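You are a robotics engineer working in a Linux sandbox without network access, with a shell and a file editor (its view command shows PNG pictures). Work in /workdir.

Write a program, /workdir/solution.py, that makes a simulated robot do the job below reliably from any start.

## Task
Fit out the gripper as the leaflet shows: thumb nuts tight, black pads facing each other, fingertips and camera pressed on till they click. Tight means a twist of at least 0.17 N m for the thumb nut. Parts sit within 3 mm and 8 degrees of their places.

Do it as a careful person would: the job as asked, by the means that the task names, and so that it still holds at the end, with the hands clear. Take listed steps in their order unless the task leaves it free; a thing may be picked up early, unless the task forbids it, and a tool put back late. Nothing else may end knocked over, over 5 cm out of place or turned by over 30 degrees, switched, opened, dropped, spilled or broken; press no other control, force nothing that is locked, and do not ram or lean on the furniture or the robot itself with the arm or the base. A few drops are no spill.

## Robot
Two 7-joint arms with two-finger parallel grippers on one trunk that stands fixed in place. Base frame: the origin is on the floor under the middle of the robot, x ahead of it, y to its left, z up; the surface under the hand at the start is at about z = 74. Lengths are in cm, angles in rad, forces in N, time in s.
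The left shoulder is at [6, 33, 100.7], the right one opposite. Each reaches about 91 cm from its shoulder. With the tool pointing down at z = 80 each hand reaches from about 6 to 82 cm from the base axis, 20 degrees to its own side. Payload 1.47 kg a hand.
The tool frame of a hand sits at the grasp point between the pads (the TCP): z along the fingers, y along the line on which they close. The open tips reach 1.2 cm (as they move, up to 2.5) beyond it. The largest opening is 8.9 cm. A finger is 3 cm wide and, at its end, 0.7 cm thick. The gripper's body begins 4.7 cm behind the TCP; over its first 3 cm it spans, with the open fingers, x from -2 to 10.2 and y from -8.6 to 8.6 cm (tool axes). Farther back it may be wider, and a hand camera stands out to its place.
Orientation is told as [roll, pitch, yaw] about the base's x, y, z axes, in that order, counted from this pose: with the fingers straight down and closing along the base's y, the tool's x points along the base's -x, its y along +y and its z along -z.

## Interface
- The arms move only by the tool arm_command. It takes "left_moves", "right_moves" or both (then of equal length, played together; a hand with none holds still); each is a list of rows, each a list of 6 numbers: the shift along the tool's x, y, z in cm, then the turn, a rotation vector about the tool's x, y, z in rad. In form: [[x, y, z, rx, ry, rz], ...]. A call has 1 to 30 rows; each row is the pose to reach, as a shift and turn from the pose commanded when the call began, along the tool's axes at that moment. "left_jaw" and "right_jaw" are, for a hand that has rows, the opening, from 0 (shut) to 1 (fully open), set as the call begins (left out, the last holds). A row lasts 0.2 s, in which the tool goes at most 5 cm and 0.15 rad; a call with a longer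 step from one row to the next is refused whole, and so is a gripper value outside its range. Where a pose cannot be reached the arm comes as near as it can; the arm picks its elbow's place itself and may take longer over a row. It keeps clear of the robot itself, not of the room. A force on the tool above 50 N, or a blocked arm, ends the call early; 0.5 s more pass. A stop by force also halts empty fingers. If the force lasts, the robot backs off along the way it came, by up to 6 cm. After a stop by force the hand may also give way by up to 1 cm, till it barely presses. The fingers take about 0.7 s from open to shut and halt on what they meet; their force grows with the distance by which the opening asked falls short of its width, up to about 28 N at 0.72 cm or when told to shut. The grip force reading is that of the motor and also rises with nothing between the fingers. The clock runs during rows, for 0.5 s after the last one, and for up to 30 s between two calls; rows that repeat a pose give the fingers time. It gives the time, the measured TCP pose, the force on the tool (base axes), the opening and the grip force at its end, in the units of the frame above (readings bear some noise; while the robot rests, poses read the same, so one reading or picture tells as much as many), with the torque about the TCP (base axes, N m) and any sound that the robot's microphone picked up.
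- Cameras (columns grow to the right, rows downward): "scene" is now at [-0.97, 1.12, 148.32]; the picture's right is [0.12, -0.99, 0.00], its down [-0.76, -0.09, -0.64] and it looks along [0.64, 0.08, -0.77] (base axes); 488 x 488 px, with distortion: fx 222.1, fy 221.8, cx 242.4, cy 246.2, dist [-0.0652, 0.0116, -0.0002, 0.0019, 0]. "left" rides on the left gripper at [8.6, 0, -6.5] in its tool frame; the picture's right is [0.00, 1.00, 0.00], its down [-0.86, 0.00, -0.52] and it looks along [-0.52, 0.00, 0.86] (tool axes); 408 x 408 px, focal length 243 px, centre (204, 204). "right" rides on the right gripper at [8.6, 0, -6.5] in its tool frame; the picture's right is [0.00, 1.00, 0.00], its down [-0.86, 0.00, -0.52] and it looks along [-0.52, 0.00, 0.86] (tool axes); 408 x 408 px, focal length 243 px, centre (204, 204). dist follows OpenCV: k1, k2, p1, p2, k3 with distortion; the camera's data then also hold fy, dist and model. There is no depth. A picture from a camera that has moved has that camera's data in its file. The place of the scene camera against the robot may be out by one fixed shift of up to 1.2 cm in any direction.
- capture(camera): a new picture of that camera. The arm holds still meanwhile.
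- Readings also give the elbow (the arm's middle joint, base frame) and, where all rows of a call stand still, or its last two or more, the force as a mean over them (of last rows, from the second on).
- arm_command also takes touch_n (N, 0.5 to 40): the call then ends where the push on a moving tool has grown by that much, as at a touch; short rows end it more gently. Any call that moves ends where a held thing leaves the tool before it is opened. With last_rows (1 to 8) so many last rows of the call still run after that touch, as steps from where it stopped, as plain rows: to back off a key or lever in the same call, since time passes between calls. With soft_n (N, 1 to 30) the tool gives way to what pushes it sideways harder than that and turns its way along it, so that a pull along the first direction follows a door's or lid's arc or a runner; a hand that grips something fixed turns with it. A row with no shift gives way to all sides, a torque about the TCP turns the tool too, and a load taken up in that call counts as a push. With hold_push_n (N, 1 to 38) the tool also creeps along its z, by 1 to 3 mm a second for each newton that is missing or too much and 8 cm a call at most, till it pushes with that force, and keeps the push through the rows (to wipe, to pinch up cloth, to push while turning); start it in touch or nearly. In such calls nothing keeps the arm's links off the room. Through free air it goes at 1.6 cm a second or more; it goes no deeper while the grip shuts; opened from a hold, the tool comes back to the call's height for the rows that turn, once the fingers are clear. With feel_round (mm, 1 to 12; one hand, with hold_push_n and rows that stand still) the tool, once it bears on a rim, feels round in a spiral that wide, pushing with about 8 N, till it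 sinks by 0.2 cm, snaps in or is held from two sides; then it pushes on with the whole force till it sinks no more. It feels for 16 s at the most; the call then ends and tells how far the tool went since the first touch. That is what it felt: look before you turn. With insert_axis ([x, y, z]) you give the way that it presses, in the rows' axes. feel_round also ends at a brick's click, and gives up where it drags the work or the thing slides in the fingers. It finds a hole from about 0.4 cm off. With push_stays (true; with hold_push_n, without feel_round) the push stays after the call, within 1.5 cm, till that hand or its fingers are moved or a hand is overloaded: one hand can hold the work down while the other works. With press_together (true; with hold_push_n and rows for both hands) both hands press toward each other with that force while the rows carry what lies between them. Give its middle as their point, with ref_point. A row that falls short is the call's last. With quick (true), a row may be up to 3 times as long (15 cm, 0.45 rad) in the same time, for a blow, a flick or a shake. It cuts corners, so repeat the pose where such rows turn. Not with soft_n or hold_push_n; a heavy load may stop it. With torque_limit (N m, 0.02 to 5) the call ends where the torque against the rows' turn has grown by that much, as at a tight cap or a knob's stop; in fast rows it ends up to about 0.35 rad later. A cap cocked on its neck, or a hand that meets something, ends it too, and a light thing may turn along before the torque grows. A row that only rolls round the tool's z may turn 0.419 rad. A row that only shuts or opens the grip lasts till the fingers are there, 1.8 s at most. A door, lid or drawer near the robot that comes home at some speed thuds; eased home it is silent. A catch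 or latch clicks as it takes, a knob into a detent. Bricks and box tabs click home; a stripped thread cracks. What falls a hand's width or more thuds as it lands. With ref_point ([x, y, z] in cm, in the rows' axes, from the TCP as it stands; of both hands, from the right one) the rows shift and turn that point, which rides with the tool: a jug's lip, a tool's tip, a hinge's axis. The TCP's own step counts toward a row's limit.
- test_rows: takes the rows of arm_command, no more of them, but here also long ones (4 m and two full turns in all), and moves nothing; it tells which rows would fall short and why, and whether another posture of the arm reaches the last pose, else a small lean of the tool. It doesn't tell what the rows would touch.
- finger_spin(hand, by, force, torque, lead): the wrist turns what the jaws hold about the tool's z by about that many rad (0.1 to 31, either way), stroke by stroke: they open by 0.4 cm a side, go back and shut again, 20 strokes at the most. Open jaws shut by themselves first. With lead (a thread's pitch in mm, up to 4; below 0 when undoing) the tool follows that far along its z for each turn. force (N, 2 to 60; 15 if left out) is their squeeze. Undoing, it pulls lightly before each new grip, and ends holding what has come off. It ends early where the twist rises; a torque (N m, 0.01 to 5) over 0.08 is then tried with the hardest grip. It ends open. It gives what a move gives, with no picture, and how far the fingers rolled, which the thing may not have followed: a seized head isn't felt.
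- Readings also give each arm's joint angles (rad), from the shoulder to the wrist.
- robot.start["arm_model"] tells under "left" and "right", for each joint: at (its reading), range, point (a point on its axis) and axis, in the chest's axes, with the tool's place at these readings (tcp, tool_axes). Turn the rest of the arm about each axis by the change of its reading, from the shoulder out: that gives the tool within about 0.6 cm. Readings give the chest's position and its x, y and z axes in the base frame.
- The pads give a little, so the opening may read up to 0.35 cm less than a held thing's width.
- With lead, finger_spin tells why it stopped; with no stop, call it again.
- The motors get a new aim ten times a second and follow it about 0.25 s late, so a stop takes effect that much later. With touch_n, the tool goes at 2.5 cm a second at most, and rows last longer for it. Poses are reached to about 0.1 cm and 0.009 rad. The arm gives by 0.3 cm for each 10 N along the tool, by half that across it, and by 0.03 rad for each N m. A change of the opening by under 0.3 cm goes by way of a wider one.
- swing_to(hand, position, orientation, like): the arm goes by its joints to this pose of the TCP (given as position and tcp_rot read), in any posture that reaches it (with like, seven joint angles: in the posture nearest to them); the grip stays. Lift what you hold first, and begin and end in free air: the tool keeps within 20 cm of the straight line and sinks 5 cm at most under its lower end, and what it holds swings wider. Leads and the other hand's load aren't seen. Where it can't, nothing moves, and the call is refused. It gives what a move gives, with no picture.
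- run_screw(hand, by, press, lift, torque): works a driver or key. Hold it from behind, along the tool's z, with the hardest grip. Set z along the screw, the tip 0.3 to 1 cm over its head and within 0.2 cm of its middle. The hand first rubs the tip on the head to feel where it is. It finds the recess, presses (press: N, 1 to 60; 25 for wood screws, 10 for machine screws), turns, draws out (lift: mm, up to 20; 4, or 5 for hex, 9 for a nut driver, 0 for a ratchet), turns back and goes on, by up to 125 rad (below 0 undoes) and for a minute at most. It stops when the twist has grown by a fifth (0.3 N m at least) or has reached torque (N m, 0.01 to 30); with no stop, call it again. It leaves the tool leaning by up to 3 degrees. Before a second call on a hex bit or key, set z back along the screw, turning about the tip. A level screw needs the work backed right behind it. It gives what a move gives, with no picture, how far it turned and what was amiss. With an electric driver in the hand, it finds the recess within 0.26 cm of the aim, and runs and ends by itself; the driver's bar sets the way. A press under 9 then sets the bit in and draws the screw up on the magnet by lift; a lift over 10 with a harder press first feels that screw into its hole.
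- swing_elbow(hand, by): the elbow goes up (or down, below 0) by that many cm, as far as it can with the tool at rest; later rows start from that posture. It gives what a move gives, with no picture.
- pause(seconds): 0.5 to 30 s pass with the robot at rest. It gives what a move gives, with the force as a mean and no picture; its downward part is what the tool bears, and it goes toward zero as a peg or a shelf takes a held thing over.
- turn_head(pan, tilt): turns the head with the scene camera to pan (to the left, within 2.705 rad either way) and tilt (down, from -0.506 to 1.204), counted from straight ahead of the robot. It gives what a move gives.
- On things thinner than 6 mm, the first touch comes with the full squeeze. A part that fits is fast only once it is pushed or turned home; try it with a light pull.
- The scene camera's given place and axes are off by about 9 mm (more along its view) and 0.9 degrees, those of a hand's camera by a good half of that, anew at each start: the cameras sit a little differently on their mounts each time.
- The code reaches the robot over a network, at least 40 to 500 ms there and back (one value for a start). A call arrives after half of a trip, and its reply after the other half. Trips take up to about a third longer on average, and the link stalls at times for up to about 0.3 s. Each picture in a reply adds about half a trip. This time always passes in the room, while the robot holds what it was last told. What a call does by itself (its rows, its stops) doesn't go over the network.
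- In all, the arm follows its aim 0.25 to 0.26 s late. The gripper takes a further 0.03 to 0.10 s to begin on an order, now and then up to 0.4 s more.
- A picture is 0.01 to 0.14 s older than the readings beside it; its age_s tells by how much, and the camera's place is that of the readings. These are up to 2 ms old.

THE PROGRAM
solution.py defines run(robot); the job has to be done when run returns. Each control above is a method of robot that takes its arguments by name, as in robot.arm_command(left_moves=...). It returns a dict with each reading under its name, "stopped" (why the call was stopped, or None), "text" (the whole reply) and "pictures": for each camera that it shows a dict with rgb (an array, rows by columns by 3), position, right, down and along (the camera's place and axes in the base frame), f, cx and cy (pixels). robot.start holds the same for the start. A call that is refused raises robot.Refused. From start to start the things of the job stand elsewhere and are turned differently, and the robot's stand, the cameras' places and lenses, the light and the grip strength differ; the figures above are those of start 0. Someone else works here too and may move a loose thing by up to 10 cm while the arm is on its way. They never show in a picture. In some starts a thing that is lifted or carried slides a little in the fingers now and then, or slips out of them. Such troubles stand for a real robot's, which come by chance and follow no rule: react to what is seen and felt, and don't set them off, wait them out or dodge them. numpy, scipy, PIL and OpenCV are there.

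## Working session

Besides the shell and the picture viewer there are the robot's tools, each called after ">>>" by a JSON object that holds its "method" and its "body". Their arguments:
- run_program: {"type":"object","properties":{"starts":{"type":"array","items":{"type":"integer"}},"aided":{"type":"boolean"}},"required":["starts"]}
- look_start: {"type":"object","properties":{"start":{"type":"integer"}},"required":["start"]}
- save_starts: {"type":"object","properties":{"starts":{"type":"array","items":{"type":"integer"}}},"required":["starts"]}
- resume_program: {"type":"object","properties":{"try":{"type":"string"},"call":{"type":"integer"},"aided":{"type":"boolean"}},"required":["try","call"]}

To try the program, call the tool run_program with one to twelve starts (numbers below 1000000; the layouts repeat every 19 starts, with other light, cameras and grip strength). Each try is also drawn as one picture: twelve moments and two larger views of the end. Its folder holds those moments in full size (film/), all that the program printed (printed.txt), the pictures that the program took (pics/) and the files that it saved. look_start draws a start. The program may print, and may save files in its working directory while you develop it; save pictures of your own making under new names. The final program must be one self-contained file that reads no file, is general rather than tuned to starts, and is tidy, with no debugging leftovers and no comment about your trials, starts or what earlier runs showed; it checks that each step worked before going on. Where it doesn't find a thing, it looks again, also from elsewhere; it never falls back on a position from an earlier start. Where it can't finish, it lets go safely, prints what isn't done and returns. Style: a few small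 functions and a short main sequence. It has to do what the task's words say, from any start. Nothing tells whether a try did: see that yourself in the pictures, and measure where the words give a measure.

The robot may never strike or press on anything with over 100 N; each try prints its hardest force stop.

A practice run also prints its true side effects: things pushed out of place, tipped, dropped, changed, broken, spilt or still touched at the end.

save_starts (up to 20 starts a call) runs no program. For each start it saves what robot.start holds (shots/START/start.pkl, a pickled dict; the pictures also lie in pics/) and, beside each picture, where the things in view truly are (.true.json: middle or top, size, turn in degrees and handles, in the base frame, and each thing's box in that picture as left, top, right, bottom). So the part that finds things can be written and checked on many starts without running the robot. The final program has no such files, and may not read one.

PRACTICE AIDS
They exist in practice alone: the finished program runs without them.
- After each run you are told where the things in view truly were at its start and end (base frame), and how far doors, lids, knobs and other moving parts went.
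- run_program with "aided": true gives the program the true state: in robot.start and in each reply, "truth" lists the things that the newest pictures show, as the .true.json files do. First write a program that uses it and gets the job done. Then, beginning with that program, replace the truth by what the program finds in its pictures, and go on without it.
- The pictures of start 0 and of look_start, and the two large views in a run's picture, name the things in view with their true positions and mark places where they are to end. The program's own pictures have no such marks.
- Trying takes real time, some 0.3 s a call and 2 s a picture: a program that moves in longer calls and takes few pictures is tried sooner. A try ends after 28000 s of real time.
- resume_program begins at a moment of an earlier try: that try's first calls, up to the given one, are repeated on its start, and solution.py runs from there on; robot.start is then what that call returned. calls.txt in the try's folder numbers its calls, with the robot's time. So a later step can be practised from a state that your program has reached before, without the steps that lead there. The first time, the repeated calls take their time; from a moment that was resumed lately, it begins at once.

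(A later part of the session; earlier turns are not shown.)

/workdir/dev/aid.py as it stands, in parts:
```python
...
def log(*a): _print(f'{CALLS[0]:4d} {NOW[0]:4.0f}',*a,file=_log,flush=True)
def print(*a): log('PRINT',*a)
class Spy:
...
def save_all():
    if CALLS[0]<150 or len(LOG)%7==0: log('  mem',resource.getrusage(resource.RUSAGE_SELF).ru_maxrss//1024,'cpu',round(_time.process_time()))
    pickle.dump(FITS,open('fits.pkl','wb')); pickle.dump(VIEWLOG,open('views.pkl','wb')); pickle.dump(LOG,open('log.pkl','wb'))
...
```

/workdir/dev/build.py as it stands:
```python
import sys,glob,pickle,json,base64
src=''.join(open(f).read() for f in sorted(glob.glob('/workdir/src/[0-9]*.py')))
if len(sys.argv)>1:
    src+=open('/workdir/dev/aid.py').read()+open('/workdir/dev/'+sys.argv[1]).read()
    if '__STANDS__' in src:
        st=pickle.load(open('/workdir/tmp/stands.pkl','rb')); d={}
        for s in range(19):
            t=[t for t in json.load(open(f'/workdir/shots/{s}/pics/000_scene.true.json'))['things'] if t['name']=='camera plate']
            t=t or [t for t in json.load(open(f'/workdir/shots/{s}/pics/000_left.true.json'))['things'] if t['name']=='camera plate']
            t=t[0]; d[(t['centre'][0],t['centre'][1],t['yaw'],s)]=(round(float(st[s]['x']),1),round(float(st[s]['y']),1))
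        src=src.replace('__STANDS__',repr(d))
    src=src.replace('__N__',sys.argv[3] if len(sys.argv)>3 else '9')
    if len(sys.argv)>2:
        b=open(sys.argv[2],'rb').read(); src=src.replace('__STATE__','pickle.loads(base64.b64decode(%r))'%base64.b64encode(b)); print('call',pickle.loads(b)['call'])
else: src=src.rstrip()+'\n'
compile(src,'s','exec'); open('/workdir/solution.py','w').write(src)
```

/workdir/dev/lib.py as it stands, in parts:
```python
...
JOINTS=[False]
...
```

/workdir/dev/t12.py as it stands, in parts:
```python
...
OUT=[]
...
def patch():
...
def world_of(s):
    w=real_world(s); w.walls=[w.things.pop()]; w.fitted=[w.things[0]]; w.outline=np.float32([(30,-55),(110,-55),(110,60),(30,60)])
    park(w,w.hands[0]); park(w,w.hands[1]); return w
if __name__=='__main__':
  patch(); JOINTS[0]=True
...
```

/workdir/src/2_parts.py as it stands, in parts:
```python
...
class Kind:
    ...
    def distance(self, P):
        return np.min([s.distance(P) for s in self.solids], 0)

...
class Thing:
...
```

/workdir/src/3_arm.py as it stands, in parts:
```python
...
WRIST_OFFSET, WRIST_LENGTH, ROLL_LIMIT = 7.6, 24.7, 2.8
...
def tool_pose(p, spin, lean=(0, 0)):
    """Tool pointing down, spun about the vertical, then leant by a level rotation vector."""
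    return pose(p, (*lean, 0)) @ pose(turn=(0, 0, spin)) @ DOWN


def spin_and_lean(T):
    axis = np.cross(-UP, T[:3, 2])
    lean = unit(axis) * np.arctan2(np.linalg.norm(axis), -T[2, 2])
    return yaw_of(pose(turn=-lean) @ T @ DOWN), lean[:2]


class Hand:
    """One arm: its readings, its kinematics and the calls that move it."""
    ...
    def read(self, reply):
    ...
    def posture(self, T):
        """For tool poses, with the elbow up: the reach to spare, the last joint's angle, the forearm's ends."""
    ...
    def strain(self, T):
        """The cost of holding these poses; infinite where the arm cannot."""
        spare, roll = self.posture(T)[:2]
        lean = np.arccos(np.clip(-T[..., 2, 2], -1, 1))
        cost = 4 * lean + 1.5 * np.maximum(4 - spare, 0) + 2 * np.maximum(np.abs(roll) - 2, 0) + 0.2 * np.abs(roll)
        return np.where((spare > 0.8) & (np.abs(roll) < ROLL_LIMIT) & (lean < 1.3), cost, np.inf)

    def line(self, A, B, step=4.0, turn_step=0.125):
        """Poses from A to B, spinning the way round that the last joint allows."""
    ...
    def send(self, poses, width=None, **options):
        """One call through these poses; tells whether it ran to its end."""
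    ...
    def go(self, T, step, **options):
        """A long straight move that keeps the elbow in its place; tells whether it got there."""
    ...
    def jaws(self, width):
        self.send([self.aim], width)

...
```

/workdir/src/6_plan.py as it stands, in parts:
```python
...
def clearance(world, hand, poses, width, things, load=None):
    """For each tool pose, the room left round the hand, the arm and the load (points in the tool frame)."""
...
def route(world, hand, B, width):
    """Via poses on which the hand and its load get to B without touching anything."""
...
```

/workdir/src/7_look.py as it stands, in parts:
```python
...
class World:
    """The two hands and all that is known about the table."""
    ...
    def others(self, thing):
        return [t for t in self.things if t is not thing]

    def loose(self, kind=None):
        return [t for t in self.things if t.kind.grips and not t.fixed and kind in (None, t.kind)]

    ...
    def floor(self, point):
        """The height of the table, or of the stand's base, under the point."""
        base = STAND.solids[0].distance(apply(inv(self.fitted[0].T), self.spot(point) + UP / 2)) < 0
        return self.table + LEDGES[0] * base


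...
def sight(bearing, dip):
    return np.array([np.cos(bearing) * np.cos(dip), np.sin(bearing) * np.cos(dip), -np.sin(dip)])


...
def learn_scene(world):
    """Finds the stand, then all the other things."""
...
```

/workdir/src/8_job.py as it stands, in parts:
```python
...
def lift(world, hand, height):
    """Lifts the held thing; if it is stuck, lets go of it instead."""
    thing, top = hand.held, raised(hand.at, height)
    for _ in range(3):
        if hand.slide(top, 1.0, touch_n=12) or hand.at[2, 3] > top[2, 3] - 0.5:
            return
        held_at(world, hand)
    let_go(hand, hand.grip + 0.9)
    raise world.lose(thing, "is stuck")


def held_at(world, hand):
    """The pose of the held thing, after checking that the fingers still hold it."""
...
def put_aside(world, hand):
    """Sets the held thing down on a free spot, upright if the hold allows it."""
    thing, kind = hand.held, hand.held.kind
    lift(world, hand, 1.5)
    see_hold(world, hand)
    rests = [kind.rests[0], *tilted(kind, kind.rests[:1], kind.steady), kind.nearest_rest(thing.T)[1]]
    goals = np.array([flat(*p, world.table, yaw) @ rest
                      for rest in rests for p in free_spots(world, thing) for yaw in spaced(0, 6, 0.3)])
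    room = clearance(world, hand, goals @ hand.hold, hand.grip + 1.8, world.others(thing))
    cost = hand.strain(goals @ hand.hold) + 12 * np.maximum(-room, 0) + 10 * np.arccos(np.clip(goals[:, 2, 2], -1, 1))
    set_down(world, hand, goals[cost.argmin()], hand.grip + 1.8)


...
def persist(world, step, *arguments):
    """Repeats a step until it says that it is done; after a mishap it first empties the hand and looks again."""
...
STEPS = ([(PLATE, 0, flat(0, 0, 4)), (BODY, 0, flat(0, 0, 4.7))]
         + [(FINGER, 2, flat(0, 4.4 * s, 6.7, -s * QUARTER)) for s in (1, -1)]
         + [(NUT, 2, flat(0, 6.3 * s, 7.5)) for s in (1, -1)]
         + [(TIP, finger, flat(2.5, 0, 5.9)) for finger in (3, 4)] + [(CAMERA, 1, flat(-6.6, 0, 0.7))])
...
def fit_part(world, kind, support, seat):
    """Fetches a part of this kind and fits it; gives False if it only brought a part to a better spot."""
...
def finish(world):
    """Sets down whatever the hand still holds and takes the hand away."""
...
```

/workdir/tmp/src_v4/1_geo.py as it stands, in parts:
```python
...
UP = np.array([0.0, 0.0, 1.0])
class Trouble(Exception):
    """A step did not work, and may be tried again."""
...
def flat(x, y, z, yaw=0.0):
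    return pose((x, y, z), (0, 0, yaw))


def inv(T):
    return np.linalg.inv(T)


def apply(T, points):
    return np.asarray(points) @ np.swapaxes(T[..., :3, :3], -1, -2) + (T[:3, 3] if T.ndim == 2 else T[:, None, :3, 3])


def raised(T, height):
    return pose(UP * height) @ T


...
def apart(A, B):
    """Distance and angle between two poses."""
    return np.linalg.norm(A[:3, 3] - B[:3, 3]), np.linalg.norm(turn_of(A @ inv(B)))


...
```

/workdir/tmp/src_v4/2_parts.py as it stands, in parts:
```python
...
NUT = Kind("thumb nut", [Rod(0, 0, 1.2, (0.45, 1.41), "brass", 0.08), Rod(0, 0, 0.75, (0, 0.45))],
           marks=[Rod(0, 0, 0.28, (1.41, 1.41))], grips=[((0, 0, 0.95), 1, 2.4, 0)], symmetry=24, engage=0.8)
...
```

```bash
cd /workdir; export OMP_NUM_THREADS=1 OPENBLAS_NUM_THREADS=1; (timeout 560 python3 dev/t12.py 4 0 2 6 8 > tmp/p0.txt 2>&1 &  timeout 560 python3 dev/t12.py 14 1 3 5 7 > tmp/p1.txt 2>&1; wait); cat tmp/p0.txt tmp/p1.txt | cut -c1-330
```

```text
4 | ody l0(0/0) (shift>0) ate l2(0/0) ody l0(0/0) ger l8(10/10) ger r6(20/20) nut l3(0/0)t0.8 nut l7(20/20) (shift>0) nut l2(0/0)t1.2 tip l1(0/0) tip r9(30/30) era r4(10/10) 
       l:j3=1.0,swings=11.0 r:ey=-34.2,swings=22.0 wall-gap 3.8
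0 | ate l9(24/20) (shift>0) ate l2(0/0) ody l1(0/0) ger r8(20/20) (shift>0) ger l6(10/10) ger r6(20/20) nut l3(0/0)t0.8 nut r6(20/20)t0.8 tip l2(0/0) tip l2(0/0) era l5(10/10) 
       l:j3=1.0,swings=18.0 r:ey=-34.6,swings=22.0 wall-gap 3.4
2 | ate r4(6/0) (shift>0) ate r9(10/10) ody l6(20/20) ger l3(10/10) ger r10(20/20) nut l5(10/10)t0.8 nut r7(20/20)t0.8 tip l5(10/10) tip r3(10/10) (shift>0) tip l10(30/30) era l5(10/10) 
       l:j3=1.0,swings=16.0 r:ey=-36.7,swings=34.0 wall-gap 6.3
6 nut r7(20/20) (shift>0) | ate l4(9/0) ody l1(0/0) ger l0(0/0) ger l2(0/0) nut l2(0/0)t0.8 nut r5(10/10)t0.8 tip l6(20/20) tip r2(0/0) (shift>0) tip l4(10/10) era l5(11/10) 
       l:j3=1.0,swings=16.0 r:ey=-36.7,swings=22.0 wall-gap 6.3
8 | ate l4(10/0) ody l9(30/30) ger r8(20/20) ger r5(20/20) nut l6(10/10)t0.8 nut r11(30/30)t1.2 tip r8(21/20) tip r9(40/40) era r7(10/10) 
       l:j3=0.7,swings=12.0 r:ey=-35.4,swings=23.0 wall-gap 12.6
14 tip r9(30/30) (shift>0) | ate l4(4/10) ody l11(10/10) (shift>0) ody l4(20/20) ger r7(30/30) ger l6(20/20) nut l4(10/10)t0.8 nut r7(20/20)t0.8 tip l4(10/10) tip l0(0/0) (shift>0) tip l9(30/30) era r6(10/10) 
       l:j3=0.8,swings=16.0 r:ey=-37.9,swings=39.0 wall-gap 5.1
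1 | ate l3(10/0) ody l2(0/0) ger r7(30/30) ger l4(10/10) nut l2(0/0)t0.8 nut r6(20/20)t0.8 tip l2(0/0) tip r1(0/0) (shift>0) tip l2(0/0) era l5(10/10) 
       l:j3=1.3,swings=17.0 r:ey=-34.6,swings=31.0 wall-gap 3.4
3 tip l5(20/20) (shift>0) | ate l5(0/0) ody l1(0/0) ger r5(20/20) ger r4(10/10) nut l3(0/0)t0.8 nut l8(10/10)t0.8 tip l1(0/0) tip l5(20/20) era r7(10/10) 
       l:j3=0.9,swings=9.0 r:ey=-36.9,j7=3.0,swings=28.0 wall-gap 6.1
5 era l4(10/10) (shift>0) | ate l5(0/0) ody l1(0/0) ger l2(10/10) ger l4(0/0) nut l5(10/10)t1.2 nut r8(20/20)t1.2 tip l2(0/0) tip l0(0/0) era l5(10/10) 
       l:j3=0.8,swings=11.0 r:ey=-34.4,swings=17.0 wall-gap 3.6
7 tip l2(10/10) (shift>0) | ate l3(11/0) ody l1(0/0) ger l1(0/0) ger l8(0/0) nut l2(0/0)t0.8 nut r6(20/20)t0.8 tip l2(0/0) tip l1(0/0) era r7(10/10) 
       l:j3=1.1,swings=19.0 r:ey=-34.2,swings=19.0 wall-gap 3.8
```

```bash
cd /workdir; cat > dev/t22.py <<'E'
# offline: fallen parts, kinematic robot, perfect sight.  args: seeds
from t12 import *
patch(); JOINTS[0]=bool(int(os.environ.get('J',0)))
def scene(seed):
    rng=np.random.default_rng(seed); s=int(rng.integers(18)); step=int(os.environ.get('STEP',rng.integers(9)))
    w=world_of(s)
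    for kind,support,seat in STEPS[:step]:
        t=w.loose(kind)[0]; t.T,t.fixed=w.fitted[support].T@seat,True; w.fitted.append(t)
    kind,support,seat=STEPS[step]; t=w.loose(kind)[0]; goal=w.fitted[support].T@seat
    w.things=[x for x in w.things if x is t or x.kind is not kind or x.fixed]
    while True:
        k=int(rng.integers(len(kind.rests))); u=rng.random(); p=t.middle*u+(1-u)*goal[:3,3]+rng.normal(0,3.5,3)
        T=flat(p[0],p[1],w.floor(p),rng.uniform(0,6.3))@kind.rests[k]; P=apply(T,kind.skin)+[0,0,.03]
        if all(o.kind.distance(apply(inv(o.T),P)).min()>0 for o in w.others(t)): break
    t.T=T; return w,t,k,s,step
if __name__=='__main__':
  for seed in map(int,sys.argv[1:]):
    w,t,k,s,step=scene(seed); OUT.clear(); t0=time.time(); kind,support,seat=STEPS[step]; at=t.middle-w.fitted[0].T[:3,3]
    try: persist(w,fit_part,kind,w.fitted[support],seat)
    except (Stuck,Trouble) as e: OUT.append('STUCK '+str(e))
    o=' '.join(OUT).replace('Trying again: the ','!')
    builtins.print(seed,'L',s,kind.name[-6:],'rest',k,at.round(0),f'{time.time()-t0:.0f}s',o[:200],flush=True)
E
export OMP_NUM_THREADS=1 OPENBLAS_NUM_THREADS=1; (timeout 560 python3 dev/t22.py $(seq 0 2 60) > tmp/p0.txt 2>&1 &  timeout 560 python3 dev/t22.py $(seq 1 2 61) > tmp/p1.txt 2>&1; wait); cat tmp/p0.txt tmp/p1.txt | cut -c1-230
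```

```text
0 L 15 mb nut rest 0 [ -2. -16.   1.] 4s nut l5(0/0)t1.2
2 L 15 finger rest 0 [-17. -17.   4.] 2s ger l5(0/0)
4 L 13 camera rest 3 [  4. -28.   1.] 12s era r14(30/60) (shift>2) era l19(30/60) (shift>0) era l5(10/10)
6 L 8 mb nut rest 0 [-7.  6.  2.] 24s nut l9(30/30)t0.8
8 L 12 finger rest 1 [ -3. -16.   1.] 5s ger l4(0/0) (shift>1) ger r12(60/30) (shift>0) ger l1(0/0)
10 L 13 camera rest 1 [  1. -20.   2.] 5s era r10(60/30) (shift>0) era r4(10/10)
12 L 11 finger rest 4 [ -0. -27.   1.] 2s ger r4(1/1) (shift>4) ger r19(49/71) (shift>0) ger l1(0/0)
14 L 2 gertip rest 3 [ -7. -27.   1.] 4s tip r13(40/50) (shift>0) tip l10(30/30)
16 L 9 mb nut rest 1 [-8.  3.  2.] 41s !thumb nut cannot be gripped where it seems to lie STUCK lost
18 L 16 finger rest 3 [ -5. -27.   3.] 2s ger r17(60/30) (shift>0) ger r4(10/10)
20 L 16 finger rest 1 [2. 4. 2.] 15s nut r6(20/20) (shift>0) !gripper finger cannot be gripped where it seems to lie STUCK lost
22 L 13 finger rest 0 [-19. -17.   4.] 2s ger l2(0/0)
24 L 6 finger rest 2 [-6.  7.  2.] 5s ger l12(20/70) (shift>0) ger l0(0/0)
26 L 15 mb nut rest 1 [6. 9. 1.] 17s nut l8(18/10) (shift>1) nut r9(60/10) (shift>0) nut l3(0/0)t0.8
28 L 11 gertip rest 5 [8. 1. 1.] 4s !fingertip cannot be gripped where it seems to lie STUCK lost
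30 L 1 finger rest 0 [9. 7. 4.] 2s ger l10(10/10)
32 L 15 r body rest 1 [ 4. 18.  8.] 16s ody l11(40/40) (shift>1) ody r9(70/20) (shift>0) ody l2(0/0)
34 L 1  plate rest 0 [-17.   9.   1.] 2s ate l3(0/0)
36 L 6 r body rest 1 [ 4. 19.  8.] 3s ody l9(70/20) (shift>0) ody l1(0/0)
38 L 4 mb nut rest 0 [-1. 11.  1.] 8s nut l7(20/20)t1.2
40 L 10 gertip rest 0 [  7. -25.   1.] 1s tip r6(20/20)
42 L 1 gertip rest 3 [ -5. -24.   1.] 2s tip r13(50/40) (shift>0) tip l2(0/0)
44 L 12 r body rest 1 [10. 27.  8.] 4s ody l8(70/20) (shift>0) ody l0(0/0)
46 L 9 camera rest 0 [-8. -5.  2.] 9s era l7(10/10)
48 L 2 finger rest 2 [ -1. -15.   1.] 3s ger r14(20/70) (shift>0) ger l5(10/10)
50 L 14 gertip rest 5 [ 5. -6.  2.] 3s !fingertip cannot be gripped where it seems to lie STUCK lost
52 L 17 mb nut rest 0 [ -1. -14.   1.] 3s nut l6(0/0)t1.2
54 L 5 finger rest 3 [ -4. -13.   3.] 3s ger r20(20/70) (shift>0) ger l1(0/0)
56 L 6 gertip rest 2 [  2. -13.   1.] 3s tip r12(10/66) (shift>0) tip l2(0/0)
58 L 9 finger rest 1 [-4. -7.  2.] 5s ger r12(30/60) (shift>0) ger l3(0/0)
60 L 3 finger rest 0 [ -5. -25.   4.] 1s ger r5(20/20)
1 L 8 mb nut rest 2 [-6.  7.  2.] 15s nut r15(10/60) (shift>1) nut l9(60/10) (shift>0) nut l5(10/10)t0.8
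3 L 14  plate rest 0 [-5. 15.  1.] 3s ate l7(10/10) (shift>0) ate l2(0/0)
5 L 12 gertip rest 1 [-19.  -2.   1.] 3s tip r12(30/60) (shift>0) tip l4(10/10)
7 L 17 mb nut rest 2 [ -3. -22.   1.] 7s nut l12(40/30) (shift>1) nut r9(60/10) (shift>0) nut l3(0/0)t1.2
9 L 7 gertip rest 5 [7. 5. 1.] 15s tip l9(0/0) (shift>5) tip l9(60/16) (shift>4) tip r13(60/30) (shift>0) tip l2(0/0)
11 L 2 r body rest 1 [-0.  9.  8.] 4s ody l9(70/20) (shift>0) ody l4(20/20)
13 L 16 gertip rest 4 [-16. -17.   1.] 4s tip l11(10/66) (shift>0) tip r6(20/20)
15 L 16 gertip rest 0 [-12.  -8.   1.] 1s tip l5(10/10)
17 L 13 gertip rest 0 [ -0. -27.   1.] 2s tip r1(0/0) (shift>0) tip l1(0/0)
19 L 10 finger rest 4 [ -3. -14.   1.] 7s ger r7(1/1) (shift>4) ger r19(49/71) (shift>0) ger r3(10/10)
21 L 5 gertip rest 2 [ -0. -12.   1.] 2s tip r11(60/30) (shift>0) tip l1(0/0)
23 L 0 gertip rest 4 [-17.  -6.   1.] 3s tip l14(30/60) (shift>0) tip l1(0/0)
25 L 9 r body rest 0 [ 7. 18.  4.] 2s ody l2(0/0)
27 L 0 gertip rest 5 [-13.  -7.   1.] 5s tip l10(50/26) (shift>3) tip r11(60/30) (shift>0) tip l2(0/0)
29 L 16  plate rest 0 [-20.   8.   1.] 1s ate l3(0/0)
31 L 9 camera rest 1 [-20.   0.   2.] 8s era r10(60/30) (shift>0) era r5(10/10)
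33 L 15 finger rest 1 [ -8. -43.   1.] 5s ger r2(0/0) (shift>1) ger l11(60/30) (shift>0) ger l1(0/0)
35 L 1 finger rest 4 [  2. -12.   1.] 13s ger r15(10/10) (shift>4) ger l19(69/51) (shift>0) ger l2(0/0)
37 L 2 gertip rest 1 [-16. -12.   1.] 1s tip l14(30/60) (shift>0) tip l3(10/10)
39 L 17 mb nut rest 1 [-6.  6.  2.] 36s nut r9(18/10) (shift>1) nut l9(60/10) (shift>0) nut l2(0/0)t0.8
41 L 11 camera rest 3 [-6. -5.  2.] 29s !wrist camera cannot be gripped where it seems to lie STUCK lost
43 L 9 mb nut rest 1 [ -3. -13.   1.] 3s nut r8(60/10) (shift>0) nut r2(0/0)t1.2
45 L 16 mb nut rest 2 [  1. -14.   1.] 6s nut l12(40/30) (shift>1) nut l10(52/20) (shift>0) nut r3(0/0)t1.2
47 L 1 gertip rest 3 [-11. -13.   1.] 131s tip r10(10/66) (shift>0) tip l1(0/0) !right hand has no free way tip l2(0/0) !right hand has no free way tip l6(0/0) !right hand has no free way tip l7(0/0) !right hand has no free way ti
49 L 0 finger rest 4 [  1. -14.   1.] 6s ger r6(1/1) (shift>4) ger l18(69/51) (shift>0) ger l1(0/0)
51 L 6 camera rest 1 [-23. -10.   2.] 8s era l10(60/30) (shift>0) era l5(10/10)
53 L 13  plate rest 0 [-14.   7.   1.] 1s ate l3(0/0)
55 L 17 gertip rest 4 [  8. -12.   1.] 4s tip r9(30/30) (shift>4) tip l13(60/30) (shift>0) tip l1(0/0)
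```

```bash
cd /workdir; cat > dev/t23.py <<'E'
from t22 import *
w,t,k,s,step=scene(47); kind,support,seat=STEPS[step]
fit_part(w,kind,w.fitted[support],seat); h=w.busy
print=builtins.print
print(h.aim,h.roll,h.posture(h.aim)[:2],spin_and_lean(h.aim))
B=tool_pose(h.home, np.pi + np.clip(h.roll, -2.2, 2.2)); print(h.posture(B)[:2])
P=np.array(h.line(h.aim,B,1.5,.08)); print(h.posture(P)[0],h.posture(P)[1],clearance(w,h,P,h.width,w.things),sep='\n')
for rise in (3,10,19,25):
    P=np.array(h.line(h.aim,raised(h.aim,rise),1.5,.08)); print(rise,h.posture(P)[0],h.posture(P)[1],clearance(w,h,P,h.width,w.things),sep='\n')
E
timeout 300 python3 dev/t23.py
```

```text
[[ 0.316 -0.643  0.698 40.184]
 [-0.265 -0.766 -0.586 16.88 ]
 [ 0.911  0.    -0.412 79.661]
 [ 0.     0.     0.     1.   ]] -2.0155250851370514 (np.float64(4.586842718750084), np.float64(-2.0155250851370505)) (np.float64(2.443460952792062), array([-0.737, -0.878]))
(np.float64(9.67432256186207), np.float64(-2.0155250851370514))
[ 6.225  7.845  9.447 11.031 12.595 14.139 15.659 17.154 18.621 20.057 19.431 18.067 16.744 15.466 14.239 13.067 11.955 10.91   9.937  9.042  8.232  7.513  6.892  6.374  5.963  5.664  5.48   5.412
  5.46   5.624  5.901  6.287  6.778  7.368  8.052  8.823  9.674]
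[-2.085 -2.144 -2.197 -2.245 -2.287 -2.325 -2.359 -2.39  -2.416 -2.439 -2.459 -2.475 -2.487 -2.496 -2.501 -2.503 -2.501 -2.496 -2.488 -2.476 -2.46  -2.442 -2.422 -2.398 -2.373 -2.346 -2.317 -2.286
 -2.255 -2.224 -2.192 -2.16  -2.128 -2.098 -2.069 -2.041 -2.016]
[ 2.26   1.4    0.351  0.098 -0.062  0.468  0.658  1.697  2.711  3.     3.     3.     3.     3.     3.     3.     3.     3.     3.     3.     3.     2.076  1.083  0.252 -0.403 -0.868 -1.134 -1.199
 -1.066 -0.742 -0.247  0.398  1.162  2.009  2.901  3.     3.   ]
3
[4.717 4.833 4.935]
[-2.006 -1.997 -1.987]
[2.246 1.67  1.166]
10
[4.769 4.921 5.043 5.135 5.197 5.229 5.231]
[-2.002 -1.988 -1.973 -1.956 -1.939 -1.92  -1.9  ]
[ 1.991  1.234  0.401 -0.304 -1.733 -2.407 -3.272]
19
[4.773 4.927 5.051 5.142 5.202 5.231 5.228 5.194 5.128 5.032 4.904 4.746 4.557]
[-2.002 -1.987 -1.971 -1.955 -1.936 -1.917 -1.897 -1.876 -1.853 -1.83  -1.805 -1.779 -1.752]
[ 1.972  1.202  0.332 -0.436 -1.857 -2.605 -3.503 -4.965 -5.343 -6.326 -7.044 -7.388 -7.697]
25
[4.774 4.929 5.053 5.144 5.204 5.232 5.227 5.191 5.124 5.025 4.894 4.733 4.541 4.318 4.064 3.781 3.468]
[-2.002 -1.987 -1.971 -1.954 -1.936 -1.917 -1.896 -1.875 -1.852 -1.828 -1.803 -1.777 -1.75  -1.721 -1.69  -1.658 -1.624]
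[ 1.967  1.194  0.313 -0.472 -1.857 -2.659 -3.566 -5.037 -5.343 -6.416 -7.075 -7.388 -7.814 -8.059 -8.059 -8.059 -8.059]
```

```bash
cd /workdir; python3 - <<'E'
def sub(f,a,b):
    s=open(f).read(); assert s.count(a)==1,(f,a); open(f,'w').write(s.replace(a,b))
sub('src/3_arm.py','''        spare, roll = self.posture(T)[:2]
        lean = np.arccos(np.clip(-T[..., 2, 2], -1, 1))
        cost = 4 * lean + 1.5 * np.maximum(4 - spare, 0) + 2 * np.maximum(np.abs(roll) - 2, 0) + 0.2 * np.abs(roll)
        return np.where((spare > 0.8) & (np.abs(roll) < ROLL_LIMIT) & (lean < 1.3), cost, np.inf)
''','''        spare, roll, wrist, _ = self.posture(T)
        lean, across = np.arccos(np.clip(-T[..., 2, 2], -1, 1)), -self.side * wrist[..., 1]
        cost = 4 * lean + 1.5 * np.maximum(4 - spare, 0) + 2 * np.maximum(np.abs(roll) - 2, 0) + 0.2 * np.abs(roll)
        return np.where((spare > 0.8) & (np.abs(roll) < ROLL_LIMIT) & (lean < 1.3) & (across < 17), cost, np.inf)
''')
sub('src/8_job.py','''    lift(world, hand, 1.5)
    see_hold''','''    held_at(world, hand)
    lift(world, hand, 1.5)
    see_hold''')
E
cat > dev/drop.py <<'E'
# dev only: let go of each part once on its way to the seat, to practise the recovery
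ARMED=[None]; _go=Hand.go; _hover=hover; RNG=[None]
def hover(world,plan,support,seat):
    h=plan.hand
    if ARMED[0]:
        ARMED[0]=None; B=raised(support.T@seat,plan.thing.kind.engage+1.2)@h.hold; vias=route(world,h,B,h.width)
        L=np.cumsum([apart(a,b)[0] for a,b in zip([h.aim]+vias,vias)]); d=RNG[0].uniform(.1,1)*L[-1]; k=int(np.searchsorted(L,d))
        for v in vias[:k]: h.go(v,2.5)
        P=h.line(h.aim,vias[k],2.5); n=min(len(P)-1,int(len(P)*(d-([0]+list(L))[k])/(L[k]-([0]+list(L))[k])))
        if n>1: h.go(P[n-2],2.5)
        P=h.line(h.aim,vias[k],2.5)[:4]; log('DROP',plan.thing.kind.name,'from',apply(h.aim@inv(h.hold),plan.thing.kind.middle).round(1))
        h.send(P,h.grip+.8); h.jaws(0); raise Trouble('dropped for practice')
    return _hover(world,plan,support,seat)
def tighten(plan,goal): return True
_check=check_seat
def check_seat(w,h,t,goal): _check(w,h,t,raised(goal,.6) if t.kind is NUT else goal)
def steps(world,first=0):
    RNG[0]=np.random.default_rng(int(abs(world.fitted[0].T[0,3])*1e4)+first)
    for i,(kind,support,seat) in list(enumerate(STEPS))[first:]:
        ARMED[0]=True
        if not world.fitted[support].fixed: world.fitted.append(Thing(kind,np.eye(4))); continue
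        try: persist(world,fit_part,kind,world.fitted[support],seat)
        except Stuck as e:
            print('GAVE UP',kind.name,e)
            if i<2: return
            for t in world.lost: t.fixed=True; world.things.append(t)
            world.lost=[]; world.fitted.append(Thing(kind,np.eye(4)))
def dump(*a,_d=dump):
    try: _d(*a)
    except ValueError: pass
_persist=persist
def run(robot):
    world=World(Spy(robot))
    try:
        learn_scene(world); persist(world,clear_the_way); steps(world)
    except (Trouble,Stuck) as t: print('Stopped',t)
    finally: save_all(); log('END')
    finish(world)
E
python3 dev/build.py drop.py; cat > dev/sm.sh <<'E'
#!/bin/bash
# sm.sh run-glob : short story of the runs
for r in /workdir/runs/$1; do echo "=== $(basename $r)"; grep -E "PRINT|left the tool|DROP|END|REFUSED|out of reach|seated|Error${2:+|$2}" $r/log.txt | grep -v "for practice" | sed -e 's/PRINT //; s/Trying again: the /! /; s/seated .*/seated/; s/  */ /g' | cut -c1-${W:-150} | awk '{k=$0; sub(/^ *[0-9]+ +[0-9]+/,"",k); if(k!=p) print; p=k}'; tail -3 $r/printed.txt | cut -c1-200; done
E
chmod +x dev/sm.sh
```

```text
(no output)
```

>>> {"method": "run_program", "body": {"starts": [72,73,74], "aided": true}}

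```text
start 72: the program ran to its end; ended at 2954 s after 1395 calls; force stops 0; side effects: none; picture: runs/025_start72/film.png
truly, at the start (base frame, cm): camera plate middle [59.9, 32.8, 75.6], turned 177.0 degrees; gripper body middle [73.2, 29.5, 78.1], turned 104.0 degrees; gripper finger middle [56.4, -18.4, 77.6], turned 171.0 degrees; gripper finger middle [57.9, -28.9, 77.6], turned -132.0 degrees; thumb nut middle [68.0, -6.6, 74.7], turned 121.0 degrees; fingertip middle [55.8, 11.8, 75.4], turned -95.0 degrees; thumb nut middle [67.3, -1.6, 74.7], turned 150.0 degrees; fingertip middle [55.8, 17.3, 75.4], turned -99.0 degrees; wrist camera middle [60.8, -8.2, 75.4], turned 77.0 degrees; plate rest middle [60.4, 26.8, 74.7], turned -82.0 degrees
truly, at the end (base frame, cm): camera plate middle [63.8, 11.5, 78.8], turned -91.0 degrees; gripper body middle [66.8, 11.5, 82.8], turned -91.0 degrees; gripper finger middle [66.7, 7.1, 89.0], turned -92.0 degrees; gripper finger middle [70.5, 4.7, 76.3], turned 89.0 degrees; thumb nut middle [66.9, 17.8, 87.5], turned 93.0 degrees; fingertip middle [66.8, 9.7, 92.6], turned -92.0 degrees; thumb nut middle [66.7, 5.2, 87.5], turned -147.0 degrees; fingertip middle [54.2, 22.7, 75.3], turned 127.0 degrees; wrist camera middle [60.2, 11.6, 80.1], turned -91.0 degrees; plate rest middle [60.4, 27.0, 74.7], turned -83.0 degrees

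start 73: the program ran to its end; ended at 3022 s after 1501 calls; force stops 0; side effects: none; picture: runs/025_start73/film.png
truly, at the start (base frame, cm): camera plate middle [51.1, 20.2, 74.8], turned -178.0 degrees; gripper body middle [68.9, 30.3, 78.1], turned -160.0 degrees; gripper finger middle [71.6, -13.0, 77.6], turned 95.0 degrees; gripper finger middle [57.3, -29.8, 77.6], turned -76.0 degrees; thumb nut middle [56.0, 6.6, 74.7], turned 111.0 degrees; fingertip middle [46.8, -24.1, 75.4], turned 157.0 degrees; thumb nut middle [64.7, -13.5, 74.7], turned -42.0 degrees; fingertip middle [52.9, -7.4, 75.4], turned 24.0 degrees; wrist camera middle [44.7, -12.2, 75.4], turned -38.0 degrees; plate rest middle [58.8, 18.5, 74.7], turned -90.0 degrees
truly, at the end (base frame, cm): camera plate middle [63.8, 1.5, 78.8], turned -89.0 degrees; gripper body middle [66.8, 1.5, 82.8], turned -90.0 degrees; gripper finger middle [66.8, -2.9, 89.0], turned -91.0 degrees; gripper finger middle [66.9, 6.0, 89.0], turned 91.0 degrees; thumb nut middle [66.8, -4.8, 87.5], turned 141.0 degrees; fingertip middle [66.9, 3.4, 92.6], turned 89.0 degrees; thumb nut middle [66.9, 7.8, 87.5], turned 52.0 degrees; fingertip middle [66.9, -0.3, 92.6], turned -90.0 degrees; wrist camera middle [60.2, 1.4, 80.1], turned -89.0 degrees; plate rest middle [58.8, 18.7, 74.7], turned -92.0 degrees

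start 74: the program ran to its end; ended at 2077 s after 1112 calls; force stops 0; side effects: none; picture: runs/025_start74/film.png
truly, at the start (base frame, cm): camera plate middle [48.2, 31.6, 75.7], turned 40.0 degrees; gripper body middle [72.0, 33.0, 78.1], turned -90.0 degrees; gripper finger middle [49.8, -5.0, 77.6], turned 20.0 degrees; gripper finger middle [71.8, -1.0, 77.6], turned -109.0 degrees; thumb nut middle [66.4, -12.7, 74.7], turned 156.0 degrees; fingertip middle [62.9, 0.0, 75.4], turned 44.0 degrees; thumb nut middle [48.5, 9.9, 74.7], turned 54.0 degrees; fingertip middle [80.1, -17.8, 75.4], turned 104.0 degrees; wrist camera middle [59.4, -18.8, 75.4], turned 28.0 degrees; plate rest middle [48.0, 24.0, 74.7], turned -66.0 degrees
truly, at the end (base frame, cm): camera plate middle [63.8, 11.4, 78.8], turned -89.0 degrees; gripper body middle [66.8, 11.5, 82.8], turned -90.0 degrees; gripper finger middle [66.8, 15.8, 89.0], turned 90.0 degrees; gripper finger middle [66.8, 7.1, 89.0], turned -92.0 degrees; thumb nut middle [66.9, 17.8, 87.5], turned -172.0 degrees; fingertip middle [66.8, 13.2, 92.7], turned 90.0 degrees; thumb nut middle [66.8, 5.2, 87.5], turned -140.0 degrees; fingertip middle [66.9, 9.7, 92.6], turned -92.0 degrees; wrist camera middle [60.2, 11.4, 80.1], turned 91.0 degrees; plate rest middle [48.0, 23.9, 74.7], turned -66.0 degrees
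```

```bash
cd /workdir; ls; wc -l src/*; W=170 dev/sm.sh '025_*' | head -200
```

```text
dev
pics
runs
shots
solution.py
src
start0
tmp
  184 src/1_geo.py
  149 src/2_parts.py
  190 src/3_arm.py
  151 src/4_vision.py
  181 src/5_find.py
  218 src/6_plan.py
  189 src/7_look.py
  317 src/8_job.py
 1579 total
=== 025_start72
 87 170 DROP camera plate from [60.5 29.4 79.8]
 90 174 ! camera plate slipped out of the fingers
 169 306 ! camera plate does not sit at its place
 235 407 seated
 250 428 DROP gripper body from [71.8 25.6 82.9]
 253 432 ! gripper body slipped out of the fingers
 317 533 seated
 336 560 DROP gripper finger from [62.8 -8.9 90.1]
 339 564 ! gripper finger slipped out of the fingers
 399 702 seated
 400 704 shift gripper finger
 475 829 ! gripper finger cannot be gripped where it seems to lie
 508 922 shift gripper finger
 508 922 ! gripper finger cannot be gripped where it seems to lie
 535 1011 shift gripper finger
 535 1011 ! gripper finger cannot be gripped where it seems to lie
 565 1085 shift gripper finger
 565 1085 ! gripper finger cannot be gripped where it seems to lie
 597 1161 shift gripper finger
 597 1161 ! gripper finger cannot be gripped where it seems to lie
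 627 1259 shift gripper finger
 627 1259 ! gripper finger cannot be gripped where it seems to lie
 656 1358 shift gripper finger
 656 1358 ! gripper finger cannot be gripped where it seems to lie
 687 1451 shift gripper finger
 687 1451 ! gripper finger cannot be gripped where it seems to lie
 716 1542 shift gripper finger
 716 1542 ! gripper finger cannot be gripped where it seems to lie
 745 1632 shift gripper finger
 745 1632 ! gripper finger cannot be gripped where it seems to lie
 775 1726 shift gripper finger
 775 1726 ! gripper finger cannot be gripped where it seems to lie
 806 1813 shift gripper finger
 806 1813 ! gripper finger cannot be gripped where it seems to lie
 838 1903 shift gripper finger
 838 1903 ! gripper finger cannot be gripped where it seems to lie
 869 1993 shift gripper finger
 869 1993 ! gripper finger cannot be gripped where it seems to lie
 901 2084 shift gripper finger
 901 2084 ! gripper finger cannot be gripped where it seems to lie
 931 2174 shift gripper finger
 931 2174 ! gripper finger cannot be gripped where it seems to lie
 960 2251 shift gripper finger
 960 2251 ! gripper finger cannot be gripped where it seems to lie
 960 2251 GAVE UP gripper finger a step failed too often
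 986 2293 DROP thumb nut from [50.3 10.2 81.7]
 989 2297 ! thumb nut slipped out of the fingers
1043 2383 seated
1056 2400 DROP thumb nut from [50.8 3.9 81.2]
1059 2404 ! thumb nut slipped out of the fingers
1125 2510 ! thumb nut sits badly in the fingers
1167 2560 seated
1181 2579 DROP fingertip from [60.3 12.3 95.3]
1184 2583 ! fingertip slipped out of the fingers
1252 2705 seated
1267 2732 DROP wrist camera from [53.5 -1.5 80.3]
1270 2736 ! wrist camera slipped out of the fingers
1321 2833 ! wrist camera sits badly in the fingers
1387 2940 seated
1387 2940 END
=== 025_start73
 100 227 DROP camera plate from [57.2 7. 84. ]
 103 231 ! camera plate slipped out of the fingers
 171 347 seated
 184 370 DROP gripper body from [67.7 10.3 86.2]
 187 374 ! gripper body slipped out of the fingers
 242 479 seated
 257 507 DROP gripper finger from [ 59.8 -12.6 88.8]
 260 511 ! gripper finger slipped out of the fingers
 321 618 seated
 322 620 shift gripper finger
 368 701 DROP gripper finger from [56.4 8.4 90. ]
 371 706 ! gripper finger slipped out of the fingers
 409 780 shift gripper finger
 440 833 ! gripper finger is not where it was
 492 928 seated
 515 973 DROP thumb nut from [ 65.5 -10.5 84.5]
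 518 978 ! thumb nut slipped out of the fingers
 554 1057 ! thumb nut is not where it was
 637 1209 seated
 638 1210 shift thumb nut
 665 1262 ! thumb nut is not where it was
 692 1322 shift thumb nut
 743 1401 DROP thumb nut from [50.2 10.1 83.1]
 746 1405 ! thumb nut slipped out of the fingers
 802 1507 seated
 821 1543 DROP fingertip from [63.1 -4.7 94.6]
 824 1548 ! fingertip slipped out of the fingers
 876 1644 ! fingertip is not where it was
 911 1755 shift fingertip
1002 1904 seated
1003 1905 shift fingertip
1012 1921 Trying again: there is no room to grip the fingertip this way
1013 1922 shift fingertip
1077 2018 DROP fingertip from [60.6 6.3 95.2]
1080 2022 ! fingertip slipped out of the fingers
1226 2525 shift fingertip
1275 2611 ! fingertip has slid in the fingers
1334 2725 ! fingertip does not go on
1341 2736 ! fingertip has slid in the fingers
1412 2844 seated
1426 2879 DROP wrist camera from [51.7 -6.1 80.2]
1429 2883 ! wrist camera slipped out of the fingers
1497 3015 seated
1497 3015 END
=== 025_start74
 102 198 DROP camera plate from [56.1 15.5 81.7]
 105 202 ! camera plate slipped out of the fingers
 154 292 seated
 167 315 DROP gripper body from [68.7 19.8 85.7]
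 170 320 ! gripper body slipped out of the fingers
 225 421 seated
 240 442 DROP gripper finger from [53.6 -3. 83.5]
 243 446 ! gripper finger slipped out of the fingers
 296 539 seated
 297 540 shift gripper finger
 342 614 DROP gripper finger from [51.3 11.9 87.2]
 345 618 ! gripper finger slipped out of the fingers
 400 716 seated
 415 746 ! thumb nut did not come between the fingers
 452 825 DROP thumb nut from [50.2 5.2 80.9]
 455 829 ! thumb nut slipped out of the fingers
 509 933 seated
 523 960 DROP thumb nut from [60.5 0.8 83.6]
 526 964 ! thumb nut slipped out of the fingers
 557 1024 shift thumb nut
 661 1200 seated
 678 1232 DROP fingertip from [65.9 7. 95.6]
 681 1236 ! fingertip slipped out of the fingers
 711 1327 shift fingertip
 798 1473 seated
 799 1474 shift fingertip
 799 1474 ! fingertip cannot be gripped where it seems to lie
 836 1571 shift fingertip
 883 1645 DROP fingertip from [60.1 15.4 95.3]
 886 1649 ! fingertip slipped out of the fingers
 924 1756 shift fingertip
 988 1856 seated
1006 1889 DROP wrist camera from [ 58.3 -11.9 79.6]
1009 1893 ! wrist camera slipped out of the fingers
1043 1958 shift wrist camera
1102 2062 seated
1102 2062 END
```

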